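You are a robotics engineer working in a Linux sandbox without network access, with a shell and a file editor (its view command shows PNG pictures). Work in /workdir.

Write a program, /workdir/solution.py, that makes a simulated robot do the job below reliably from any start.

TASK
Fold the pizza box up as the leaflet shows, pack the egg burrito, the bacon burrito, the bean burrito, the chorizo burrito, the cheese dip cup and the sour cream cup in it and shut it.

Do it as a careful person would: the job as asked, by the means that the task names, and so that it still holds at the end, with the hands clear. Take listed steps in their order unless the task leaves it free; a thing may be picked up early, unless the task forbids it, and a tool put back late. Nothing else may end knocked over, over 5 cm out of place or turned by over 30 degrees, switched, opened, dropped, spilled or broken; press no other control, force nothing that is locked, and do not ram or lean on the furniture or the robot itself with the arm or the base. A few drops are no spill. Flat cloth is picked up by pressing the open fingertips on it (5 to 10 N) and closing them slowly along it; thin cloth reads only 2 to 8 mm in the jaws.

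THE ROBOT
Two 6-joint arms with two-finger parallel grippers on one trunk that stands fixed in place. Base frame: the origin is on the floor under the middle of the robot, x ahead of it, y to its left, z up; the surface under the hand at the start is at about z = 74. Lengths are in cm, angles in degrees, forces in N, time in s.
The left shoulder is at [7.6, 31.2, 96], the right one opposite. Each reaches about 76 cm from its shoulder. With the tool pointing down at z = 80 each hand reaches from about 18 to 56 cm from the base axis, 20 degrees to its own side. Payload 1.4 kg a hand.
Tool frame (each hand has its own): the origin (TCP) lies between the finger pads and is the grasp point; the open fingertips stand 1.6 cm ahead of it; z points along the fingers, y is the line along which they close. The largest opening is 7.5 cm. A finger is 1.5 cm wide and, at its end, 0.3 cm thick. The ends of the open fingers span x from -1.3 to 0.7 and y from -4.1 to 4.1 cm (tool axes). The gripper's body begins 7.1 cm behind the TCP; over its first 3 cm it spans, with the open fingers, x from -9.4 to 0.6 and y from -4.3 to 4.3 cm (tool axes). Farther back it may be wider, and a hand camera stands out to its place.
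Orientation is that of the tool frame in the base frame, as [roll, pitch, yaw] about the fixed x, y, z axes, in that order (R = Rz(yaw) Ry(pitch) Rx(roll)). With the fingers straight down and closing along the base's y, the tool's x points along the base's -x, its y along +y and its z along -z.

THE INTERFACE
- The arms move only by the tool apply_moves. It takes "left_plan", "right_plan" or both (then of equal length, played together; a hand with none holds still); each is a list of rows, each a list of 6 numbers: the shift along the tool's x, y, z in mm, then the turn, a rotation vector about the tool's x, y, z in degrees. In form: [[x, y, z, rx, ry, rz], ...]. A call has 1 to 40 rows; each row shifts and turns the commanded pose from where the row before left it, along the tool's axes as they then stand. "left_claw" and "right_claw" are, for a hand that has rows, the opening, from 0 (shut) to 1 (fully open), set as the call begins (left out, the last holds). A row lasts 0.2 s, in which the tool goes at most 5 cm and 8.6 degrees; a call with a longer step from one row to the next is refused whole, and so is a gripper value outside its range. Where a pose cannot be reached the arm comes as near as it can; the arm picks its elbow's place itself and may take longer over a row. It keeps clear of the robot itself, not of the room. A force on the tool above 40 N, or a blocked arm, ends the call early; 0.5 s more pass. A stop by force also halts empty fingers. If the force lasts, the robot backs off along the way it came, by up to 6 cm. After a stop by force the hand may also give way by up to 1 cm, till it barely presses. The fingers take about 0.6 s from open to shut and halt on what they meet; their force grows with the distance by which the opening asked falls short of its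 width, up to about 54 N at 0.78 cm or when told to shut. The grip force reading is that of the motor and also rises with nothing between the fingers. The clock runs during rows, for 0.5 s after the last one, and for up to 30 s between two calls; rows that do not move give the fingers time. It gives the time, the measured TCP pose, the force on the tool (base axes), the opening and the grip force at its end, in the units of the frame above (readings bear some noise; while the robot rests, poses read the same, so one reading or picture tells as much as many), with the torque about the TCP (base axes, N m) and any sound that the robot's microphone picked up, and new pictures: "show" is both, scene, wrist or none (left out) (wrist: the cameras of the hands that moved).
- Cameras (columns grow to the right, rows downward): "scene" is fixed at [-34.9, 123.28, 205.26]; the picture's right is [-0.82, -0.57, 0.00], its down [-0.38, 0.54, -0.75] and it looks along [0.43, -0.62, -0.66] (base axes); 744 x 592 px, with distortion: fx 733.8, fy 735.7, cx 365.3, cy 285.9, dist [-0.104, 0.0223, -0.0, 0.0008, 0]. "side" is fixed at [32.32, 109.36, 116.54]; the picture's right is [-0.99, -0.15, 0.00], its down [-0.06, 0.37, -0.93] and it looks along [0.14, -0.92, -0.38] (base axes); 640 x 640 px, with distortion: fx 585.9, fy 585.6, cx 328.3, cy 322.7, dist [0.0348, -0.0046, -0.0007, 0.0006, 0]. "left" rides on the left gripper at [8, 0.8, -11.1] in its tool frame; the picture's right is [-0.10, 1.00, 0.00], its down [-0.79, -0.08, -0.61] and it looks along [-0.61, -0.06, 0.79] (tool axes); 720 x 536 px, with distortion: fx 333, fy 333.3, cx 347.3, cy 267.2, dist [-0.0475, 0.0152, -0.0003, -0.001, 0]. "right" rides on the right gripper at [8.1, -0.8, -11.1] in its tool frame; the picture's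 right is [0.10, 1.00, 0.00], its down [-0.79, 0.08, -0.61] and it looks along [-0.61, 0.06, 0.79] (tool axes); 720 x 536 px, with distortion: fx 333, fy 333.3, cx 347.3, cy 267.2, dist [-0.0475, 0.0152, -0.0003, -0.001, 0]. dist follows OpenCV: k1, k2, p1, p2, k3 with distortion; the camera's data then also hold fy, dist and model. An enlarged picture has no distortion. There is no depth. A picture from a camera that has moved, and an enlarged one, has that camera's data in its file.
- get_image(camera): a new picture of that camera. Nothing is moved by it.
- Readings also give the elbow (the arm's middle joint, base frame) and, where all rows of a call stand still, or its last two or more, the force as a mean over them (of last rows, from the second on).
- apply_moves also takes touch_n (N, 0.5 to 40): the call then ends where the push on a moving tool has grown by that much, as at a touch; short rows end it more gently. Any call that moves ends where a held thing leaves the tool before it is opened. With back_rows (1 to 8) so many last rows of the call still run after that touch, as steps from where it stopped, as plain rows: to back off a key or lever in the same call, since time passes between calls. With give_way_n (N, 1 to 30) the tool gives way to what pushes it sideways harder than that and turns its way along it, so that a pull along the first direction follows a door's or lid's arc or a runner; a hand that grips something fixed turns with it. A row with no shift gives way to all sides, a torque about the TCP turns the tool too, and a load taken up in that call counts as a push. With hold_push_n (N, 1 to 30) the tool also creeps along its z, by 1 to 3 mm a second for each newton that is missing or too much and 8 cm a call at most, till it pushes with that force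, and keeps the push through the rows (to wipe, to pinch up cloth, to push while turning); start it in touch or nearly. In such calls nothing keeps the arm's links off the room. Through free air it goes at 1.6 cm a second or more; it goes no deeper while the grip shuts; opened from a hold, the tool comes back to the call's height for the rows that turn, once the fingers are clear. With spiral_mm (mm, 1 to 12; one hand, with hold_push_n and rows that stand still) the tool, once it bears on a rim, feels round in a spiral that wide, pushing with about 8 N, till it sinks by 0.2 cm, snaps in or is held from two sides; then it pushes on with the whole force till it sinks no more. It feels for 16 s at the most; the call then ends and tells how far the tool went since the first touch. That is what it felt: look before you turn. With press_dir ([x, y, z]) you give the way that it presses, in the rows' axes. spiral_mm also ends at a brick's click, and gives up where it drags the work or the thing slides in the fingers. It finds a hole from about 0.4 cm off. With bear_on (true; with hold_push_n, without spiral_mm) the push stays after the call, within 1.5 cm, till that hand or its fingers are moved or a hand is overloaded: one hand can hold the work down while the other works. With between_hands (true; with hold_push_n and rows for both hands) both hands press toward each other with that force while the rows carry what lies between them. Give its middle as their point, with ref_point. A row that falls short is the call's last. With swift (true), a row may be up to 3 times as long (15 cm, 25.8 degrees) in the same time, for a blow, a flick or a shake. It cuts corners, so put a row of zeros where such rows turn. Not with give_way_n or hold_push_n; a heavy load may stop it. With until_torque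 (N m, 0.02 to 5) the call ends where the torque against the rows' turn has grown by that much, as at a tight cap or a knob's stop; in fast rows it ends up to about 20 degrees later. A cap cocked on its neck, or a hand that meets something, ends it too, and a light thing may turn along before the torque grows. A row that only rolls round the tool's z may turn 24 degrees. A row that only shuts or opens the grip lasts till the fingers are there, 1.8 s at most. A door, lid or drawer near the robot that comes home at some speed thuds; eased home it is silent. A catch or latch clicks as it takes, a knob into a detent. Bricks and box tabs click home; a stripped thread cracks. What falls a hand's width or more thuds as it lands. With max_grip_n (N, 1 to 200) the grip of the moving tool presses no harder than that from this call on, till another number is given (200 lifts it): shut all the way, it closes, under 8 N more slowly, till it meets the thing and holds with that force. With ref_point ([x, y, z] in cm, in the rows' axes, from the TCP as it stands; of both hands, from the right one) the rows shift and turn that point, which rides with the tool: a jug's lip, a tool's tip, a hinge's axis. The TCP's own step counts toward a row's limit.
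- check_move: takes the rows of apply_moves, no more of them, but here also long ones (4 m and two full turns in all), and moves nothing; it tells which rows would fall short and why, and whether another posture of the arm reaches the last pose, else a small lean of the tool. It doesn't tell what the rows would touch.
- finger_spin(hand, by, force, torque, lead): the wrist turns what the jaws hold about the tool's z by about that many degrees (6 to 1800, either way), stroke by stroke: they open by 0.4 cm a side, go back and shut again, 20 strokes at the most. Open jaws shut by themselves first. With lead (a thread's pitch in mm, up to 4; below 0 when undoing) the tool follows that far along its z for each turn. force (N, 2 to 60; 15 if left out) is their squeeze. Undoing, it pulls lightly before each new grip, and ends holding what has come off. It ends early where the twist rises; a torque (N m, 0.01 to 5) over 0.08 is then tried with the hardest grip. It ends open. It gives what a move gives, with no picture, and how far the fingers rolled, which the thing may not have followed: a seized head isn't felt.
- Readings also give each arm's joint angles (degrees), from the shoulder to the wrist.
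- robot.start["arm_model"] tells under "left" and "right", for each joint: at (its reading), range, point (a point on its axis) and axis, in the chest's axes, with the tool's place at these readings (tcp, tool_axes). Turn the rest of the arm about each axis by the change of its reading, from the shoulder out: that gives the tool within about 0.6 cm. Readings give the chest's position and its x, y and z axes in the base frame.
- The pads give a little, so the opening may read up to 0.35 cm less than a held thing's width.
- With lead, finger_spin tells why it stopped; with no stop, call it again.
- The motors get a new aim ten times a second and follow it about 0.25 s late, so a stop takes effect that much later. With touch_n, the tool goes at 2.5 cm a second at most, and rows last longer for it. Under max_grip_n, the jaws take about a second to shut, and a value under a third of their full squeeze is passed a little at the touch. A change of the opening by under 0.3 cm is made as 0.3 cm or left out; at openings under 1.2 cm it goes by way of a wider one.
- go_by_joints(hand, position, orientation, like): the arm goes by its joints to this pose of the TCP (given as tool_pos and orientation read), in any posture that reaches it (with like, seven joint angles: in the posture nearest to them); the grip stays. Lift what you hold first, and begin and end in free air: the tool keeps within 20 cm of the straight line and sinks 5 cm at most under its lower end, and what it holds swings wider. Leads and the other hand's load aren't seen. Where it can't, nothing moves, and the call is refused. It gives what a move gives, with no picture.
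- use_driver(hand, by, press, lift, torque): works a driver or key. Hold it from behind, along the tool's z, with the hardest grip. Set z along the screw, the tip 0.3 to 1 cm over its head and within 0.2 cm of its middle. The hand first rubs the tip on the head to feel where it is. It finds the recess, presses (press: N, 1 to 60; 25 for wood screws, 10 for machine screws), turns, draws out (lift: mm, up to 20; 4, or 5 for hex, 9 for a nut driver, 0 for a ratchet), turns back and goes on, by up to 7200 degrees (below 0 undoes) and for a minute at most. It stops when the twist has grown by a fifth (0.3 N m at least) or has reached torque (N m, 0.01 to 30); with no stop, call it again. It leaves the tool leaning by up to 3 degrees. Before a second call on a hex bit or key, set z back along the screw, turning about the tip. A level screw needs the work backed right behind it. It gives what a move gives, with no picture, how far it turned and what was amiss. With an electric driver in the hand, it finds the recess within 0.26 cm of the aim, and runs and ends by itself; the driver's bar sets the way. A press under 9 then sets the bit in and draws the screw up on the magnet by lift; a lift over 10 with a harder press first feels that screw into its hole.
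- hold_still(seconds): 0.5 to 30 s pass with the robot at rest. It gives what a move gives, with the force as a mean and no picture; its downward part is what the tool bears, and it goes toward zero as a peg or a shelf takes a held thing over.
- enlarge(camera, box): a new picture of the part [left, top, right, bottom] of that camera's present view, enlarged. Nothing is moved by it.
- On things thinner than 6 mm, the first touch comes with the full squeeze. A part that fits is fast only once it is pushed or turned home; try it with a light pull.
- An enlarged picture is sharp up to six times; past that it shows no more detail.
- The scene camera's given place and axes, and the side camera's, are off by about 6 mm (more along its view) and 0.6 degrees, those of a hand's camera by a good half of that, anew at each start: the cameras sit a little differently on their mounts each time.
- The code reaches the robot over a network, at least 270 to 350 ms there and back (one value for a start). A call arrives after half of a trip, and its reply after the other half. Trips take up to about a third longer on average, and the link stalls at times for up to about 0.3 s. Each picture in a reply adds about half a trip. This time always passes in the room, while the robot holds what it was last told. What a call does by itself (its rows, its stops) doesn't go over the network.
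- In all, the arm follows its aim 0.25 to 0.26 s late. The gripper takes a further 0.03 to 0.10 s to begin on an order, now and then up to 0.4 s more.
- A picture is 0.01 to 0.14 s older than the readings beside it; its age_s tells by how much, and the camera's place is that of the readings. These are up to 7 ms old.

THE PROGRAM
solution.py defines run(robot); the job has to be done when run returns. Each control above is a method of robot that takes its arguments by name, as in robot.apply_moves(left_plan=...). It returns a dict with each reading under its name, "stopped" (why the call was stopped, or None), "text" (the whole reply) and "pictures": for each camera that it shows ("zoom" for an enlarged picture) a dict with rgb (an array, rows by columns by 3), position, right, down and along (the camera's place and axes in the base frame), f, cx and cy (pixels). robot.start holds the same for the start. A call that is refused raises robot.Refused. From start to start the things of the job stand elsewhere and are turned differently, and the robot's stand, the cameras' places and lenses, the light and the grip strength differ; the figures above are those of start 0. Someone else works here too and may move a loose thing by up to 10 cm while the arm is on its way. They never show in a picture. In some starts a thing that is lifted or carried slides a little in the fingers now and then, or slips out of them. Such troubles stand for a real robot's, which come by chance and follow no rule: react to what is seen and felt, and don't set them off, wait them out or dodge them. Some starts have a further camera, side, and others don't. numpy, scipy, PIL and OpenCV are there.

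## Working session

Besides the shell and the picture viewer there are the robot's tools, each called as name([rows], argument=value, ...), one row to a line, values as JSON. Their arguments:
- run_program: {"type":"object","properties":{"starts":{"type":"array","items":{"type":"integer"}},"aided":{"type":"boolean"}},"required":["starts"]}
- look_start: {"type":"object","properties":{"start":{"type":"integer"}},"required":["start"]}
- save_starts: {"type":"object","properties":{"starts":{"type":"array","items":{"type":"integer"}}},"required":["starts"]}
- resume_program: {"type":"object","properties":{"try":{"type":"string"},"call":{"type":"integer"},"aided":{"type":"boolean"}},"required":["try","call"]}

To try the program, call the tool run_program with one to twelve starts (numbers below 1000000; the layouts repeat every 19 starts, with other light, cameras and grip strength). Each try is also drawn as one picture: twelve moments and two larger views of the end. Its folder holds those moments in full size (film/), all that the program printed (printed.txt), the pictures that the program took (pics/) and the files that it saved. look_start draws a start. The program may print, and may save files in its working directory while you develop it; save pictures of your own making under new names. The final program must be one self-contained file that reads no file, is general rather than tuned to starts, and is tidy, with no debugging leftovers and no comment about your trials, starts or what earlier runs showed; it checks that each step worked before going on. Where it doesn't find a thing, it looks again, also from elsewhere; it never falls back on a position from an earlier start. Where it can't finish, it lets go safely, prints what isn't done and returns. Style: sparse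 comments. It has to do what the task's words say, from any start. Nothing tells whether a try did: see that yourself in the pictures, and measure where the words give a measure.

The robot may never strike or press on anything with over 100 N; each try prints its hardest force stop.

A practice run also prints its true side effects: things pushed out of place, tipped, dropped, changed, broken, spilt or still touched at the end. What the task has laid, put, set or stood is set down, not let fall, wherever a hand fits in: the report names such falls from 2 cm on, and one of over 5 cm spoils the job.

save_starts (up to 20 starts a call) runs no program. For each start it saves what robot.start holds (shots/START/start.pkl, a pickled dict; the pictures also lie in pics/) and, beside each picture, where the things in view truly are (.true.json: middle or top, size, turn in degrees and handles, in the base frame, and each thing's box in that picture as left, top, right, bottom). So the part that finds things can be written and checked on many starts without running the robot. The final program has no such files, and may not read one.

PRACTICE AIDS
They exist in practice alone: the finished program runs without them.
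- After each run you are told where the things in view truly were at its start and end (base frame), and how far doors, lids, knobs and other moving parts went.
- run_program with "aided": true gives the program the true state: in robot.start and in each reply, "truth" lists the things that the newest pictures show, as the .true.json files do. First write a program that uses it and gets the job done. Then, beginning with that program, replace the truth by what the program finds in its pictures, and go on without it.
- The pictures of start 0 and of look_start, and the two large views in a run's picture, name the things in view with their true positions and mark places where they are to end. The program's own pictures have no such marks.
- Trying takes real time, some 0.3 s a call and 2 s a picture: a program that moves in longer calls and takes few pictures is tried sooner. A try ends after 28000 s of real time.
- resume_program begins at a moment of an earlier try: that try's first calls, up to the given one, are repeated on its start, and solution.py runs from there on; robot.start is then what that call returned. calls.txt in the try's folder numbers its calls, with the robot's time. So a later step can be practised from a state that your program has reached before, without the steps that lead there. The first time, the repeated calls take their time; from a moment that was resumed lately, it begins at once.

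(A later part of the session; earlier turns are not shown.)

```bash
cd /workdir && cat dev/src/5_eyes.py dev/src/6_hands.py
```

```text
# ---------------------------------------------------------------- looking

# High poses of the left hand for a look round: x, y, z, lean and where it points to.
LOOKOUTS = ((29, 28, 98, 5, -35), (33, 12, 99, 12, -15), (32, 24, 100, 38, -10), (34, 44, 100, 24, 0), (28, 46, 98, 0, 20))
TABLE_POINTS = np.column_stack(grid(range(28, 72), range(-52, 60), [TABLE]))


def spots_round(spot, reach, step, swing, swing_step):
    shifts = np.arange(-reach, reach + .01, step)
    return spot + np.column_stack(grid(shifts, shifts, np.arange(-swing, swing + .01, swing_step)))


def merit(fit):
    return fit.agree - fit.disagree


class Eyes(Cell):
    """Finding the things, and keeping the model of the box true."""

    def view(self, arm):
        view = View(self.robot.get_image(camera=arm.name)['pictures'][arm.name], arm)
        for each in self.arms:
            view.hide(*each.balls(each.joints(each.pose)[0], each.opening))
        return view

    def watch(self, arm, point, distance, heading=None):
        """A view from a hand that points at the point."""
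        R, lean = stances((0, 12, 24, 36, 48))
        farther = np.array([0, 5, 11.])[:, None]
        ways = touch(point, R, UP * (distance + farther[..., None])).reshape(-1, 1, 4, 4)
        swing = norm(rotvec(rot(arm.pose).T @ R)) * .005 if heading is None else 2 - 2 * R[:, :, 0] @ turn(UP, heading)[:, 0]
        self.travel(arm, ways[self.pick_way(arm, ways, (lean * .03 + farther * .15 + swing).ravel(), opening=7.5, free=0), 0], 7.5)
        return self.view(arm)

    def look_round(self, aside=0.):
        views = []
        for arm in self.arms:
            self.park(self.other(arm))
            for x, y, z, lean, toward in LOOKOUTS:
                goal = pose((x, y * arm.side, z), upright(180 + toward * arm.side + aside, lean, toward * arm.side + aside))
                if self.room(arm, goal[None], 7.5, free=0)[0] > 0:
                    self.travel(arm, goal, 7.5)
                    views.append(self.view(arm))
        return views

    def tune(self, views):
        """Calibrate both arms on views of the flat blank. Tells whether most of the views agree afterwards."""
        for arm in self.arms:
            shifts = [shift for shift in (mount_shift(view) for view in views if view.arm is arm) if shift is not None]
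            arm.shift = np.median(shifts, 0) if shifts else arm.shift
        spread = np.concatenate([[3, 3, 3, 1.5, 1.5, 1], np.zeros(6 + len(NAMES))])
        for first in (0, 2, 4):
            state = np.concatenate([np.zeros(6), self.place, self.angles])
            fits = [(view, fit_box(view, state, spread, (40, 28, 20, 14, 10, 7, 5, 3.5, 2.5, 2, 1.6)[first:])) for view in views]
            fits = [(view, fit) for view, fit in fits if fit.agree > 60 and fit.disagree < .25 * fit.agree]
            self.place = calibrate(self.arms, fits, self.place)
            for view in views:
                view.locate()
        errors = [[norm(fit.state[3:6]) for view, fit in fits if view.arm is arm] for arm in self.arms]
        return all(len(error) > 1 and np.percentile(error, 75) < 1.1 for error in errors)

    def explore(self):
        """Find the blank, the leaflet and the food, and calibrate the arms."""
        for aside in (0, 20, -20):
            views = self.look_round(aside)
            for arm in self.arms:
                table = np.hstack([view.sample(TABLE_POINTS) for view in views if view.arm is arm])
                table = table[:2, table[2] > -.45]
                arm.white[:2] += np.median(table[:, table[0] < np.percentile(table[0], 10) + .15], 1)
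            self.place = place_of(find_box(views, self.angles, spots_round((40, 0, 0), 26, 2, 60, 6), (2, 2, 6))[0])
            self.tune(views)
            foot, sketches = find_leaflet(views)
            if sketches < 5:
                continue
            self.leaflet = flat(*foot) @ LEAFLET @ pose(U * 15.5), np.array([15.5, 21.3, .3])
            for arm, along in ((self.right, (-15, 12)), (self.left, (33, 12))):
                for u, v, heading in ((-12, along[0], 140), (12, along[0], 90), (12, along[1], 220), (-12, along[1], 270)):
                    views.append(self.watch(arm, at(self.box, (u, v, 0)), 11, heading * arm.side))
                self.park(arm)
            if self.tune(views):
                break
        else:
            raise Failed('the blank and the leaflet could not be made out')
        self.leaflet = flat(*find_leaflet(views)[0]) @ LEAFLET @ pose(U * 15.5), self.leaflet[1]
        self.items = {name: self.guesses(views, name)[0] for name in SIZES}
        self.first_views = views
        for name in SIZES:
            self.seek(name, views)

    def guesses(self, views, name):
        """Where the views show the thing, the likeliest spot first."""
        found, guesses = [find_item(view, name, (47, 0), (35, 70)) for view in views], []
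        for spot, _ in sorted(found, key=lambda one: -one[1] * sum(like for other, like in found if norm((other - one[0])[:2]) < 3)):
            if all(norm((spot - other)[:2]) > 4 for other in guesses):
                guesses.append(spot)
        return guesses[:3]

    def confirm(self, name, guess):
        arm = self.left if guess[1] > 5 else self.right
        if self.other(arm).side * pos(self.other(arm).pose)[1] < 30:
            self.park(self.other(arm))
        for distance in (13, 18):
            spot, like = find_item(self.watch(arm, (*guess[:2], TABLE + 2), distance), name, guess, 13)
            if like > .35:
                self.items[name] = spot
                if norm((spot - guess)[:2]) < 4:
                    return True
                guess = spot
        return False

    def seek(self, name, views=()):
        """Find a thing by a close look: where it was last seen, else wherever a look round shows it."""
        if name in self.items and self.confirm(name, self.items[name]):
            return
        for aside in (0, 20, -20):
            views = views or self.look_round(aside)
            if any(self.confirm(name, guess) for guess in self.guesses(views, name)):
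                return
            views = ()
        raise Failed(f'the {name} could not be found')

    def match(self, view, place, loose):
        state = np.concatenate([np.zeros(6), place, self.angles])
        tipped = abs(place[3]) > 1
        spread = np.concatenate([[.5, .5, .5, .25, .25, .25], [1, 1, .3 * tipped, 2 * tipped, 0, 2],
                                 [10 if name in loose else 3 * (angle > 4 and name not in self.firm) for name, angle in zip(NAMES, self.angles)]])
        for _ in range(2 if loose else 1):
            for panel in loose:
                state[ANGLES][NAMES.index(panel)] = likely_angle(view, box_pose(state[PLACE]), state[ANGLES], panel)
            fit = fit_box(view, state, spread)
            state[PLACE] = fit.state[PLACE]
        return fit

    def look(self, arm, loose=(), view=None):
        """Bring the model in line with the hand's view. Gives how far the box lies from where it was thought to."""
        view, before = view or self.view(arm), self.box
        fit = self.match(view, self.place, loose)
        if fit.disagree > .35 * fit.agree + 10:
            spot = find_box([view], self.angles, spots_round(self.spot, 12, 1.5, 30, 5), (1.5, 1.5, 5))[0]
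            other = self.match(view, place_of(spot), loose)
            if merit(other) > max(merit(fit), 0) + 30 and other.disagree < .35 * other.agree:
                fit = other
        if fit.agree > 20 and merit(fit) > 0:
            self.place, self.angles = fit.state[PLACE], np.maximum(fit.state[ANGLES], 0)
            arm.bias = rot(view.tool) @ fit.state[3:6]
        return self.box @ inverse(before)

    def aim(self, arm, way):
        """Look from the start of a way, and fit the way to where the box is seen."""
        moved = self.look(arm) @ way
        if norm(pos(moved) - pos(way)).max() > 3:
            raise Failed('the box has moved')
        return moved

    def inspect(self, arm, *panels):
        """Gauge the panels from above."""
        hinges = pos(panel_frames(self.angles)[[NAMES.index(panel) for panel in panels or ['base']]])
        self.look(arm, panels, self.watch(arm, at(self.box, hinges.mean(0)), 15))
# ---------------------------------------------------------------- handling card

# Points along the edges of the two shut fingers.
SHUT_FINGERS = np.array([(x, side * (.3 + .3 * back), 1.6 - back) for back in np.arange(0, 6, .5)
                         for x in (.55, -1. - .25 * back - .07 * back ** 2) for side in (-1, 1)])
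SIDES, WINGS = ('near side', 'far side'), ('near wing', 'far wing')
FRONT_EARS, BACK_EARS = ('near front ear', 'far front ear'), ('near back ear', 'far back ear')
FRONT = ('front', 'top', 'inner')
# For each kind of panel: where the fingers push on it, how far it is overfolded and with how many newtons at most.
SWEEPS = {'side': ((0, 3.8), 164, 14), 'ear': ((3.4, 4.), 162, 5), 'wing': ((13.5, 3.1), 165, 16)}


def at_rest(angle):
    """Where a crease springs back to from this angle."""
    return .62 * angle - 10


class Hands(Eyes):
    """Ways of holding, shifting and creasing the card."""

    def frames_of(self, panel, angles):
        states = np.tile(self.angles, (len(angles), 1))
        states[:, NAMES.index(panel)] = angles
        return self.box @ panel_frames(states)[:, NAMES.index(panel)]

    def press(self, arm, spots, newtons, avoid):
        """Hold the card down at one of the spots, clear of the other hand's poses."""
        R, lean = stances()
        spots = at(self.box, np.array(spots, float))
        ways = touch(spots[:, None, None] + np.outer([7, 0], UP), R[:, None]).reshape(-1, 2, 4, 4)
        way = ways[self.pick_way(arm, ways, np.tile(lean * .02, len(spots)), np.outer([0, -newtons], UP), others=avoid, free=2)]
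        self.travel(arm, way[0], 0)
        self.move(arm, [pose(UP * 1.2) @ way[1], pose(UP * -.5) @ way[1], arm.pushing(way[1], -UP * newtons)], (1, 4, 5))

    def lift_off(self, arm, opening=None, height=6.):
        """Stop pushing, let go and back away upward."""
        here = arm.pose
        self.move(arm, here, 3)
        if opening is not None:
            self.set_grip(arm, opening)
        outward = turn(UP, arm.bearing(pos(here))) @ V
        lean = np.arange(0, 31, 5.)
        ways = pose(pos(here) + UP * height * np.array([[.5], [1]]), turn(-outward, np.outer(lean, [.5, 1])) @ rot(here))
        room = self.own_room(arm, ways, arm.opening, None)[0].min(1)
        self.move(arm, ways[(np.minimum(room, .5) - lean * .01).argmax()])

    def wall_way(self, arm, walls, alongs, moves=(), others=None):
        """The way of a hand that pinches one of the standing walls from above and can follow the moves."""
        spots = [(self.frames_of(wall, [self.angle(wall)])[0], along * (1 if wall == 'near side' else -1))
                 for wall in walls for along in alongs]
        which, sign, lean = grid(range(len(spots)), (90, -90), range(-42, 43, 7))
        point = np.array([at(frame, np.array([along, 3.5, 0])) for frame, along in spots])[which.astype(int)]
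        heading = np.array([yaw_of(frame) for frame, _ in spots])[which.astype(int)]
        grips = pose(point, upright(heading + 90 + sign) @ turn(V, lean))
        ways = np.array([pose(UP * 6), np.eye(4), *moves]) @ grips[:, None]
        best, score = self.choose(arm, ways, abs(lean) * .02 + which % len(alongs) * .1, -UP * 8,
                                  others=others, opening=4., skip=[*walls, *FRONT[1:]])
        return score, ways[best]

    def grip_wall(self, arm, plan):
        way = self.viable(arm, plan)
        self.travel(arm, way[0], 4.)
        grip = self.aim(arm, way)[1]
        self.move(arm, grip, 4)
        self.move(arm, grip, 6, 0, 40)
        if arm.opening < .08:
            raise Failed('the fingers missed the wall')
        return grip

    def box_room(self, spots):
        """How far the card keeps from the leaflet and the loose things at these spots."""
        points = at(flat(*np.transpose(spots))[:, None], at(panel_frames(self.angles)[EDGE_PANEL], EDGE_POINT)[::3])
        return min(block_gap(points, 0, block).min() for block in [self.leaflet, *self.item_blocks()])

    def best_spot(self, spots, merit):
        """The spot for the box where merit() is highest; earlier spots are preferred."""
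        place, here, scores = self.place, self.spot, []
        least = min(.5, self.box_room([here]) - .3)
        for i, spot in enumerate(spots):
            self.place = place_of(spot)
            room = self.box_room([spot])
            clear = room > least and self.box_room(np.linspace(here, spot, 5)) > least
            scores.append(merit() + min(room, 3) * .5 - i * .02 if clear else room - 999)
        self.place = place
        return spots[int(np.argmax(scores))]

    def carry(self, arm, spot, newtons=0):
        """Move the box, held by a wall, to the spot and bear down on it."""
        grips = flat(*np.linspace(self.spot, spot, 4).T) @ inverse(self.box) @ arm.pose
        self.move(arm, [*(pose(UP * .3) @ grips), arm.pushing(grips[-1], -UP * newtons)], speed=1.5, swing=2.)
        self.place = place_of(spot)

    def shift_box(self, spot):
        """Take the box by a standing wall and move it to the spot."""
        if norm((spot - self.spot) / [1, 1, 2]) < 1.2:
            return
        walls = [wall for wall in ('front', *SIDES) if self.angle(wall) > (80 if wall == 'front' else 55)]
        moves = flat(*np.linspace(self.spot, spot, 3)[1:].T) @ inverse(self.box)
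        plans = {arm: self.wall_way(arm, walls, (0, 5, -5), moves, []) for arm in self.arms}
        arm = max(self.arms, key=lambda a: plans[a][0])
        self.park(self.other(arm))
        self.grip_wall(arm, plans[arm])
        self.carry(arm, spot)
        self.lift_off(arm, 4.)
        self.look(arm, view=self.watch(arm, pos(self.box), 18))

    def against(self, panel, angles, spot, R):
        """Poses (by stance, then by angle) in which the shut fingers lie against the panel's outer face."""
        frames = self.frames_of(panel, angles)
        local = np.swapaxes(rot(frames), -1, -2) @ R[:, None]
        points = (SHUT_FINGERS - TIP) @ np.swapaxes(local, -1, -2) + [*spot, 0]
        outline = OUTLINES[NAMES.index(panel)]
        side, offset = np.roll(outline, -1, 0) - outline, points[..., None, :2] - outline
        over = (side[:, 0] * offset[..., 1] - side[:, 1] * offset[..., 0] > 0).all(-1)
        depth = np.where(over, points[..., 2], 0).max(-1) + CARD
        return frames @ touch(np.array([*spot, 0]) - UP * depth[..., None], local), frames[:, :3, 2]

    def sweep_way(self, arm, panel, others=None):
        """The way of a shut hand that comes down behind the panel and overfolds it, and the panel's normals."""
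        kind = panel.split()[-1]
        (along, out), last, most = SWEEPS[kind]
        along *= np.sign(OUTLINES[NAMES.index(panel)][:, 0].sum())
        angles = np.linspace(max(self.angle(panel), 0 if kind == 'ear' else 55), last, 10)
        R, lean = stances((0, 10, 20, 30, 40), 15)
        facing = R[:, :, 0] @ self.frames_of(panel, [90])[0, :3, 2]
        if kind == 'ear':
            keep, cost = facing > .7, lean * .04 + 3 * (1 - facing)
        else:
            keep, cost = facing > -2, lean * .02 - facing + 4 * abs(R[:, :, 2] @ self.box[:3, 1] + .4) * (kind == 'wing')
        ways, normals = self.against(panel, angles, (along, out), R[keep])
        ways[:, :2, 2, 3] += np.maximum(TABLE + 1.5 - at(ways[:, :2], TIP)[..., 2], 0)
        entry = pose(unit(normals[0] * [1, 1, 0]) * -1.6 + np.outer([4.5, 0], UP))
        ways = np.concatenate([entry @ ways[:, :1], ways], 1)
        forces = np.vstack([np.zeros((2, 3)), normals * np.linspace(.1, .55, 10)[:, None] * most])
        best, score = self.choose(arm, ways, cost[keep], forces, others=others, skip=[panel])
        return score, ways[best], normals

    def overfold(self, arm, panel):
        """Push the panel far past upright, harder wherever the hand lags, so that it springs back to upright."""
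        kind = panel.split()[-1]
        *plan, normals = self.sweep_way(arm, panel)
        way = self.viable(arm, plan)
        self.travel(arm, way[0], 0)
        way = self.aim(arm, way)
        self.settle(arm, way[1])
        step, astray, newtons, most = 0, np.zeros(3), 1., SWEEPS[kind][2]
        for _ in range(24):
            self.move(arm, arm.pushing(pose(astray) @ way[step + 2], normals[step] * newtons), 2)
            miss = at(way[step + 2], TIP) - at(arm.pose, TIP)
            lag = miss @ normals[step]
            astray = np.clip(astray + .5 * (miss - lag * normals[step]), -1.5, 1.5)
            if lag < (.2 if step == 9 else .6) or newtons >= most:
                if step == 9:
                    break
                step += 1
            newtons = np.clip(newtons + min(lag * 1.2, 1.5), 0, most)
        if kind == 'ear':
            self.move(arm, way[-2:5:-1])
        self.lift_off(arm, height=7.)
        self.expect(panel, 90)

    def pinch_way(self, arm, panel, spots, slants, first, top, others=None):
        """The way of a hand that takes the panel by its faces and turns it: in, round, back and out."""
        which, slant, sign, cant = grid(range(len(spots)), slants, (90, -90), (0, -12, 12))
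        R = turn(UP, slant) @ turn(U, 90 + cant) @ turn(UP, sign + 90)
        grips = touch(np.array([(*spot, 0) for spot in spots])[which.astype(int)], R, TIP * .6)
        angles = np.linspace(first, top, 7)
        ways = self.frames_of(panel, [first, first, *angles[1:], at_rest(top), at_rest(top)]) @ grips[:, None]
        lying = self.frames_of(panel, [self.angle(panel)] * 2) @ grips[:, None]
        ways[:, :2] = touch(at(lying, TIP * .6), rot(ways[:, :2]), TIP * .6)
        ways[:, [0, -1]] = ways[:, [0, -1]] @ pose(UP * -5)
        best, score = self.choose(arm, ways, abs(slant - slants[0]) * .02 + abs(cant) * .05 + which * .1,
                                  others=others, opening=1., skip=[panel], free=6)
        return score, ways[best]

    def pinch_fold(self, arm, panel, spots, slants, first, top):
        way = self.viable(arm, self.pinch_way(arm, panel, spots, slants, first, top))
        self.travel(arm, way[0], 4.5 + first / 25)
        self.move(arm, way[1], 4)
        self.move(arm, way[1], 6, 0, 40)
        if arm.opening < .08:
            self.set_grip(arm, 4.)
            self.move(arm, way[0], 3)
            raise Failed(f'the fingers missed the {panel}')
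        self.move(arm, way[2:-2], 2)
        self.move(arm, [*way[-4:-6:-1], way[-2]])
        self.set_grip(arm, 2.5)
        self.move(arm, way[-1], 3)
        self.expect(panel, at_rest(top))


class Astride:
    """An open hand set across a crease. Points are in the crease's frame (along, outward, up) and place one fingertip."""

    def __init__(self, arm, crease, sign, lean, outer=False):
        self.arm, self.crease, self.sign = arm, crease, sign
        self.R = turn(UP, 90 - 90 * sign) @ DOWN @ turn(V, lean)
        self.corner, self.side = -.3 - .7 * np.sign(lean), sign if outer else -sign

    def finger(self, width, share=1.):
        return np.stack(np.broadcast_arrays(self.corner, self.side * width / 2 * share, 1.6), -1)

    def pose(self, point, width, roll):
        return self.crease @ touch(point, turn(U, roll) @ self.R, self.finger(width))

    def loaded(self, point, width, roll, down, inward=0., share=1.):
        force = rot(self.crease) @ (0, -inward, -down)
        return self.arm.pushing(self.pose(point, width, roll), force, self.finger(width, share))

    def point(self, like=None):
        """Where the fingertip is, at the height of an earlier point if one is given."""
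        point = at(inverse(self.crease) @ self.arm.pose, self.finger(self.arm.opening))
        return point if like is None else np.array([*point[:2], like[2]])
```

```bash
cd /workdir && cat dev/src/7_tray.py dev/src/8_lid.py
```

```text
# ---------------------------------------------------------------- folding the tray

WALL = 5.55
FLAT_SPOT, TRAY_SPOT = np.array([38, 0, 0.]), np.array([39, -11, 0.])


def near_spots(spot, *changes):
    return spot + np.column_stack(grid(*changes))


class Tray(Hands):
    """The leaflet's steps up to the locked front wall."""

    def wedge_plan(self, arm, wall):
        along, sign, lean = grid((0, -3.5, 3.5, -7, 7), (1, -1), range(-30, 31, 5))
        crease = self.frames_of(wall, [0])[0]
        hands = Astride(arm, crease @ pose(np.outer(along, U)), sign, lean)
        steps = ((4, 6.4, -12, 0), (0, 5.85, -3, 25), (0, 5.5, 18, 24), (0, 5.2, 45, 9), (0, 0, 0, 8), (0, 0, 45, 5))
        ways = np.stack([hands.pose(UP * high, width, roll) for high, width, roll, _ in steps], 1)
        spots = np.stack([hands.finger(step[1]) for step in steps], 1)
        best, score = self.choose(arm, ways, abs(lean) * .05 + abs(along) * .1, np.outer([step[3] for step in steps], -UP), spots,
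                                  others=[], opening=5., skip=[wall, 'base'])
        return score, Astride(arm, crease @ pose(U * along[best]), sign[best], lean[best])

    def catch_edge(self, hand):
        """Bring the outer fingertip against the wall's edge and press both down. Gives the roll at which they bear alike."""
        arm, width = hand.arm, WALL + .9
        point = np.array([0, .2, width * sin(12) - CARD])
        self.travel(arm, hand.pose(point + UP * 4, width, -12), width)
        hand.crease = self.aim(arm, hand.crease)
        self.move(arm, hand.pose(point + UP * 1.2, width, -12), 3)
        point[:2] += .7 * (point - hand.point())[:2]
        self.move(arm, [hand.pose(point - UP * .7, width, -12), hand.loaded(point - UP * .4, width, -12, 3, share=0)], (6, 2))
        point, inward = hand.point(), 2.5
        for rows in (6, 3, 3, 3):
            self.move(arm, hand.loaded(point - V * 1.8, width, -12, 3, inward, 0), rows)
            moved = (point - hand.point())[1]
            if moved > 1.5:
                break
            inward += min(1.2, (2 - moved) * 1.2)
        roll, outer_bore = -6., False
        point = hand.point() - UP * width * sin(6)
        for rows in (8, *[1] * 11):
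            self.move(arm, hand.loaded(point, width, roll, 25, 2, 0), rows)
            twist = hand.sign * arm.twist[0]
            if twist > -.1 and outer_bore:
                break
            outer_bore |= twist < -.3
            change = -2. if not outer_bore else 1.2 if twist < -.55 else .5
            roll += change
            point -= UP * sin(change) * width / 2
        return point, roll - max(0, twist - .1)

    def wedge(self, hand):
        """Raise a flat wall: pin its crease with one finger and lever its edge up with the other, then pinch and fold it."""
        arm = hand.arm
        point, level = self.catch_edge(hand)
        self.move(arm, hand.loaded(point, WALL + .7, level, 25, 2, 0), 4, 0, 7)
        point, width, roll = hand.point(point), arm.opening, 27
        self.move(arm, [hand.loaded(point, width, level, 25, 3, .1), hand.loaded(point + V * .2, width - .2, level + 3, 25, 4),
                        hand.loaded(point + V * (width - WALL), WALL, level + roll, 24, 3)], (3, 5, 8), 0, 15)
        for width, squeeze in ((7.2, 17), *[(6.2, 24)] * 4):
            point = hand.point(point)
            self.move(arm, [hand.loaded(point, width, level + roll, 14, -1), hand.loaded(point, width, level - 2, 20)],
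                      (2, roll // 7 + 1), width, 200)
            self.move(arm, hand.loaded(point, 5.4, level, 23), 3, 0, squeeze)
            if arm.opening < 1.5:
                break
            if arm.opening > 5.6:
                point = hand.point(point)
                self.move(arm, hand.loaded(point + V * .4, 5.3, level, 23, 1), 3, 5., 200)
            point, width, roll = hand.point(point), arm.opening + .25, 45
            self.move(arm, [hand.loaded(point, width, level + 18, 21), hand.loaded(point, width, level + roll, 14, -1)], (5, 7), 0, squeeze)
            if arm.grip < 4 or arm.opening < 3.9:
                break
        self.move(arm, hand.loaded(hand.point(point), 0, level + 45, 12), 4, 0, 40)
        point = hand.point(point)
        self.move(arm, [hand.loaded(point, 0, level + 49, 5), hand.pose(point, 0, level)], (4, 8))
        self.lift_off(arm, 5.5)

    def side_wall(self):
        """Raise one of the side walls that still lie flat."""
        def plan():
            plans = [(*self.wedge_plan(arm, wall), wall) for wall in lying for arm in self.arms]
            return max(plans, key=lambda one: min(one[0], 0) + .2 * one[0] + (one[2] == SIDES[0]))

        lying = [wall for wall in SIDES if self.angle(wall) < 50]
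        if len(lying) == 1 and plan()[0] < 0:
            self.shift_box(self.best_spot(near_spots(FLAT_SPOT, (0, -3, 3), (0, -4), (0, 10, -10)), lambda: plan()[0]))
        score, hand, wall = plan()
        self.viable(hand.arm, (score, None))
        self.park(self.other(hand.arm))
        self.wedge(hand)
        self.expect(wall, 40)
        self.inspect(hand.arm, wall)

    def square_up(self, panels):
        """Overfold side walls or ears while the other hand holds the card down."""
        plans = {arm: [self.sweep_way(arm, panel, []) for panel in panels] for arm in self.arms}
        arm = max(self.arms, key=lambda a: min(plan[0] for plan in plans[a]))
        holder = self.other(arm)
        spots = [(u, v, .3) for u in (0, -5, 5) for v in ((24, 32) if holder is self.left else (-6,))]
        self.park(arm)
        self.press(holder, spots, 15, [T for plan in plans[arm] for T in plan[1][::3]])
        for panel in panels:
            self.overfold(arm, panel)
            self.inspect(arm, panel)
        self.lift_off(holder)

    def front_way(self, arm, steps, alongs, outer, others=None):
        """Hands across the front crease, and their ways through the steps: outward, up, opening, lean, force outward and up."""
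        along, sign, lean = grid(alongs, (1, -1), range(-30, 31, 10))
        crease = self.frames_of('front', [0])[0]
        hands = Astride(arm, crease @ pose(np.outer(along, U)), sign, lean, outer)
        ways = np.stack([hands.pose((0, out, up), width, -lean_in) for out, up, width, lean_in, *_ in steps], 1)
        spots = np.stack([hands.finger(step[2]) for step in steps], 1)
        forces = np.array([(0, *step[4:]) for step in steps]) @ rot(crease).T
        best, score = self.choose(arm, ways, abs(lean) * .04, forces, spots, others=others, opening=6., skip=FRONT, free=6)
        return score, arm.pushing(ways[best], forces, spots[best])

    def hold_side(self, holder, avoid, moves=()):
        return self.grip_wall(holder, self.wall_way(holder, SIDES, (5, 8), moves, list(avoid)))

    def front_wall(self):
        """Tip the blank to get a finger under the front wall, and raise it."""
        arm, holder = self.right, self.left
        steps = [(15, 7, 7, 45, 0, 0), (13.4, 1.6, 7, 45, 0, 0), (9.8, 1.6, 7, 45, -1.5, 0)]
        steps += [(radius * cos(angle), radius * sin(angle), 7, 45, -along * cos(angle) - across * sin(angle), across * cos(angle) - along * sin(angle))
                  for angle, radius, along, across in ((20, 9.5, 1, 2.5), (30, 8.8, .7, 3), (40, 8, .5, 3.5), (55, 7.3, 0, 4),
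                                                       (70, 6.9, 0, 4.5), (82, 6.7, 0, 4.5), (91, 6.7, 0, 4.5))]
        way = self.viable(arm, self.front_way(arm, steps + [(9, 6.2, 7, 45, 0, 0), (14, 9, 7, 45, 0, 0)], (0,), True, []))
        self.park(arm)
        grip = self.hold_side(holder, way[3::3], [pose(UP * 6)])
        self.travel(arm, way[0], 7.)
        way = self.aim(arm, way)
        self.move(arm, way[1], 4)
        self.move(holder, pose(UP * 6) @ grip, 6)
        self.move(arm, way[2], 6)
        self.move(holder, [grip, holder.pushing(grip, -UP * 12)], (6, 5))
        self.move(arm, way[3:-2], 4)
        self.move(arm, way[-2:], (6, 2))
        self.expect('front', 46)
        self.inspect(arm, *FRONT)
        self.lift_off(holder, 4.)

    def over_steps(self):
        """Steps for the inner finger that stands the front wall up and rolls the inner wall over into the tray."""
        def step(front, fold, newtons):
            out, up = 5.8 * cos(front) + 4.6 * cos(front + fold), 5.8 * sin(front) + 4.6 * sin(front + fold)
            return (out - .3, up, np.interp(fold, (105, 150), (6.6, 4.5)), 15 - max(fold - 90, 0) * .15,
                    -newtons * sin(front + fold), newtons * cos(front + fold))

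        front, fold = self.angle('front'), min(self.angle('top') + self.angle('inner'), 90)
        steps = [step(*x) for x in zip(np.linspace(front - 16, 88, 4), [fold] * 4, (0, 1, 2, 3))]
        steps += [step(90, angle, 4.7) for angle in np.linspace(fold + 15, 150, 9)]
        return [(steps[0][0] + 2, steps[0][1] + 5, *steps[0][2:]), *steps]

    def top_press(self, arm, alongs, newtons, others=None):
        R, lean = stances((0, 10, 20, 30, 40))
        across = abs(R[:, :, 0] @ self.box[:3, 1])
        spots = at(self.box, np.array([(u, -10.2, 5.9) for u in alongs]))
        ways = touch(spots[:, None, None] + np.outer([3, 0], UP), R[:, None]).reshape(-1, 2, 4, 4)
        cost = (lean * .03 + 8 * (1 - across) + .3 * np.arange(len(alongs))[:, None]).ravel()
        best, score = self.choose(arm, ways, cost, np.outer([0, -newtons], UP), others=others, skip=[*FRONT, *FRONT_EARS])
        return score, ways[best]

    def push_top(self, arm, way, newtons):
        self.travel(arm, way[0], 0)
        way = self.aim(arm, way)
        self.settle(arm, pose(UP * 1.5) @ way[1])
        goal = pose(UP * -1.5) @ arm.goal
        for force in (3, newtons * .4, newtons * .75, newtons):
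            goal[:2, 3] += np.clip(pos(way[1]) - pos(arm.pose), -.5, .5)[:2] * .6 * (force > 3)
            self.move(arm, arm.pushing(goal, -UP * force), 5)

    def lock_front(self):
        """Roll the inner wall over the ears, pinch it on at one end and press its tabs into their slots."""
        arm, holder = self.right, self.left
        steps, plans = self.over_steps(), []
        for u in (-7, 7):
            score, way = self.front_way(arm, steps + [(-.8, 1.7, .9, 0, 0, 0)], (-u,), False, [])
            plans.append((score + self.top_press(holder, np.sign(u) * np.array([-5, -7]), 22, [way[-1]])[0], u, score, way))
        _, u, *plan = max(plans, key=lambda one: one[0])
        way = self.viable(arm, plan)
        self.park(arm)
        grip = self.hold_side(holder, way[4::3])
        self.move(holder, holder.pushing(grip, -UP * 12), 5)
        self.travel(arm, way[0], 6.6)
        way = self.aim(arm, way)
        for part, opening in ((slice(1, -4), 6.6), (slice(-4, -2), 5.6), (slice(-2, -1), 4.5)):
            self.move(arm, way[part], 3, opening)
        self.move(arm, way[-1], 8, 0, 25)
        self.move(arm, way[-1], 5, .75, 200)
        for panel in FRONT:
            self.expect(panel, 90)
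        self.lift_off(holder, 4.)
        self.push_top(holder, self.viable(holder, self.top_press(holder, np.sign(u) * np.array([-5, -7]), 22)), 22)
        self.set_grip(arm, 2.)
        self.lift_off(holder)
        self.lift_off(arm, 4.5)
        self.park(holder)
        self.push_top(arm, self.viable(arm, self.top_press(arm, (0, -3, 3), 30)), 30)
        self.lift_off(arm)
        self.inspect(arm, *FRONT)
# ---------------------------------------------------------------- folding the lid

LID = ('back', 'lid', 'flap', *WINGS)
# How each edge of the lid is pinched: where, from which slants, and the angles between which it is turned.
PINCHES = {'near wing': ([(17.2, 2.7)], (-90, -75, -60, -45, -30), 45, 105),
           'far wing': ([(-17.2, 2.7)], (90, 75, 60, 45, 30), 45, 105),
           'flap': ([(0, 2.5), (-4, 2.5), (4, 2.5)], (0, -20, 20, -40, 40), 0, 105)}


class Lid(Tray):
    """The leaflet's steps for the back wall, the lid, its wings and its flap."""

    @property
    def slope(self):
        return self.angle('back') + self.angle('lid')

    def hold_front(self, holder, avoid, moves=()):
        return self.grip_wall(holder, self.wall_way(holder, ['front'], (0, -4, 4), moves, list(avoid)))

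    def lid_way(self, slopes, radius):
        """Ways of a shut hand that pushes the lid from behind, while the lid stands at these slopes."""
        slopes = np.array(slopes, float)
        angles = np.tile(self.angles, (len(slopes), 1))
        angles[:, NAMES.index('back')] = np.minimum(slopes * .85, 90)
        angles[:, NAMES.index('lid')] = slopes - angles[:, NAMES.index('back')]
        frames = self.box @ panel_frames(angles)[:, NAMES.index('lid')]
        u, swing, roll, least = grid((0, -4, 4), range(-45, 46, 15), range(0, 360, 15), (25, 35, 45))
        drop = np.clip(slopes - 90, least[:, None], 55)
        R = rot(self.box) @ turn(UP, swing[:, None]) @ turn(U, drop - 90) @ turn(UP, roll[:, None]) @ DOWN
        ways = touch(at(frames, u[:, None, None] * U + np.multiply.outer(radius, V) - UP * .5), R)
        return ways, abs(swing) * .015 + abs(u) * .1 + least * .02 + 2 * abs(R[:, 0, 2, 0]), frames[:, :3, 2]

    def raise_lid(self):
        """Tip the box to get a finger under the lid, and stand the back wall up with it."""
        arm, holder = self.left, self.right
        ways, cost, normals = self.lid_way(np.linspace(12, 95, 7), 22.5)
        ways = np.concatenate([pose(self.box[:3, 1] * 7 + UP) @ ways[:, :1], ways], 1)
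        way = ways[self.pick_way(arm, ways, cost, others=[], skip=LID)]
        tilt = self.box @ pose(V * -10.8, turn(U, 15)) @ pose(V * 10.8) @ inverse(self.box)
        self.park(arm)
        grip = self.hold_front(holder, way[::2], [tilt])
        self.travel(arm, way[0], 0)
        self.move(holder, [blend(grip, tilt @ grip, .5), tilt @ grip], 4)
        self.move(arm, way[1], 6)
        self.move(holder, [blend(grip, tilt @ grip, .5), grip, holder.pushing(grip, -UP * 8)], 4)
        self.move(arm, arm.pushing(way[2:], normals[1:]), 3)
        self.move(arm, way[-2::-1], 2)
        self.expect('back', 18)
        self.expect('lid', 2)
        self.inspect(arm, 'back')

    def lid_edge(self, panel):
        """Crease a wing or the flap while the other hand holds the front wall."""
        arm, holder = self.left, self.right
        if holder.opening > 2 or holder.opening < .3:
            self.hold_front(holder, [])
        spots = near_spots(self.spot, (0, -3, 3), (0, -4), (0, -4, 4, -8, 8, -12, 12))
        spot = self.best_spot(spots, lambda: self.pinch_way(arm, panel, *PINCHES[panel], [])[0])
        self.carry(holder, spot, 8)
        self.inspect(arm, 'back')
        self.pinch_fold(arm, panel, *PINCHES[panel])
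        self.inspect(arm, panel)

    def rocked(self, degrees):
        """The box's place once the tray has tipped back about its rear crease."""
        tipped = self.box @ pose(V * 10.66, turn(U, -degrees)) @ pose(V * -10.66)
        return np.array([*pos(tipped), self.place[3] - degrees, *self.place[4:]])

    def lid_press_way(self, holder, wings):
        """The way of a shut hand that presses the lid flat on the table, clear of the hand at the wings."""
        place = self.place
        frames = np.array([box_pose(self.rocked(self.slope * share)) for share in np.linspace(0, 1, 5)])
        frames = frames @ panel_frames(self.angles)[NAMES.index('lid')]
        self.place = self.rocked(self.slope)
        sweeps = [self.sweep_way(self.other(holder), wing, []) for wing in wings]
        R, lean = stances((0, 12, 24, 36, 45))
        u, s = grid((0, -2, 2), (9, 6, 3))
        spots = at(frames, np.column_stack([u, s, u * 0 + .2])[:, None])
        spots = np.concatenate([spots[:, :1] + UP * 4, spots], 1)
        ways = touch(spots[:, None], R[:, None]).reshape(-1, 6, 4, 4)
        best, score = self.choose(holder, ways[:, [0, -1]], (lean * .02 + (9 - s[:, None]) * .2).ravel(), np.outer([0, -22], UP),
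                                  others=[T for sweep in sweeps for T in sweep[1][1::3]], skip=['lid'])
        self.place = place
        return min(score, *(sweep[0] for sweep in sweeps)), ways[best]

    def square_wings(self, wings):
        arm, holder = self.left, self.right
        way = self.viable(holder, self.lid_press_way(holder, wings))
        self.park(arm)
        self.travel(holder, way[0], 0)
        self.move(holder, [*way[1:], holder.pushing(way[-1], -UP * 22)], 3)
        self.place = self.rocked(self.slope)
        for wing in wings:
            self.overfold(arm, wing)
        self.park(arm)
        self.move(holder, way[::-1], 2)
        self.place = place_of(self.rocked(self.place[3])[[0, 1, 5]])
        self.park(holder)
        self.inspect(arm, 'back', *WINGS)

    def tuck_way(self):
        """Ways of a shut hand whose flat side pushes the flap's edge in behind the front wall."""
        u, swing, lean = grid((0, 3, -3, 5, -5), (0, -12, 12), range(-30, 31, 10))
        R = rot(self.box) @ turn(V, lean) @ upright(90 + swing)
        points = u[:, None, None] * U + [(0, -17, 12), (0, -14, 7.8), (0, -12.3, 7.6), (0, -11.2, 7.), (0, -10.1, 6.6), (0, -9., 6.5)]
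        return touch(at(self.box, points), R[:, None], (.55, 0, 1.6)), abs(u) * .1 + abs(swing) * .05 + abs(lean) * .03

    def shut(self):
        """Swing the lid over with one hand, tuck the flap in with the other, and press the lid home."""
        arm, tucker = self.left, self.right
        slopes = np.array([self.slope - 7, 22, 35, 50, 70, 90, 110, 130, 150, 160, 170, 180])
        radii = np.array([18.3, 18.3, 18, 17.5, 16.5, 15, 13, 11, 10, 10, 10, 10])
        tucks, cost = self.tuck_way()
        tuck = tucks[self.pick_way(tucker, tucks, cost, skip=NAMES, others=[])]
        ways, cost, normals = self.lid_way(slopes, radii)
        ways = np.concatenate([pose(self.box[:3, 1] * 6 + UP * 2) @ ways[:, :1], ways], 1)
        apart = self.own_room(arm, ways[:, -3:], 0, [tuck[-1]])[0].min(1)
        way = ways[self.pick_way(arm, ways, cost - np.minimum(apart, 1) * 3, others=[], skip=LID)]
        loaded = arm.pushing(way[1:], normals * (22 / radii)[:, None])
        self.park(tucker)
        self.travel(arm, way[0], 0)
        self.move(arm, way[1], 6)
        self.move(arm, loaded[1:9], 3)
        self.expect('back', 90)
        self.expect('lid', 60)
        self.travel(tucker, tuck[0], 0)
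        self.move(arm, loaded[9], 3)
        self.settle(tucker, tuck[1])
        self.move(tucker, tucker.pushing(tuck[2:], np.outer((.5, 2, 3.5, 5), self.box[:3, 1])), 5)
        self.move(arm, arm.pushing(way[[11, 11, 12]], normals[[10, 10, 11]] * np.array([[6], [9], [9]])), 6)
        self.move(tucker, [tuck[2], tuck[0]], 3)
        self.move(arm, arm.pushing(way[-1], normals[-1] * 15), 4)
        self.lift_off(arm)
        self.expect('lid', 90)
        self.expect('flap', 90)
        self.park(arm)
        self.inspect(tucker, 'lid', 'flap')
```

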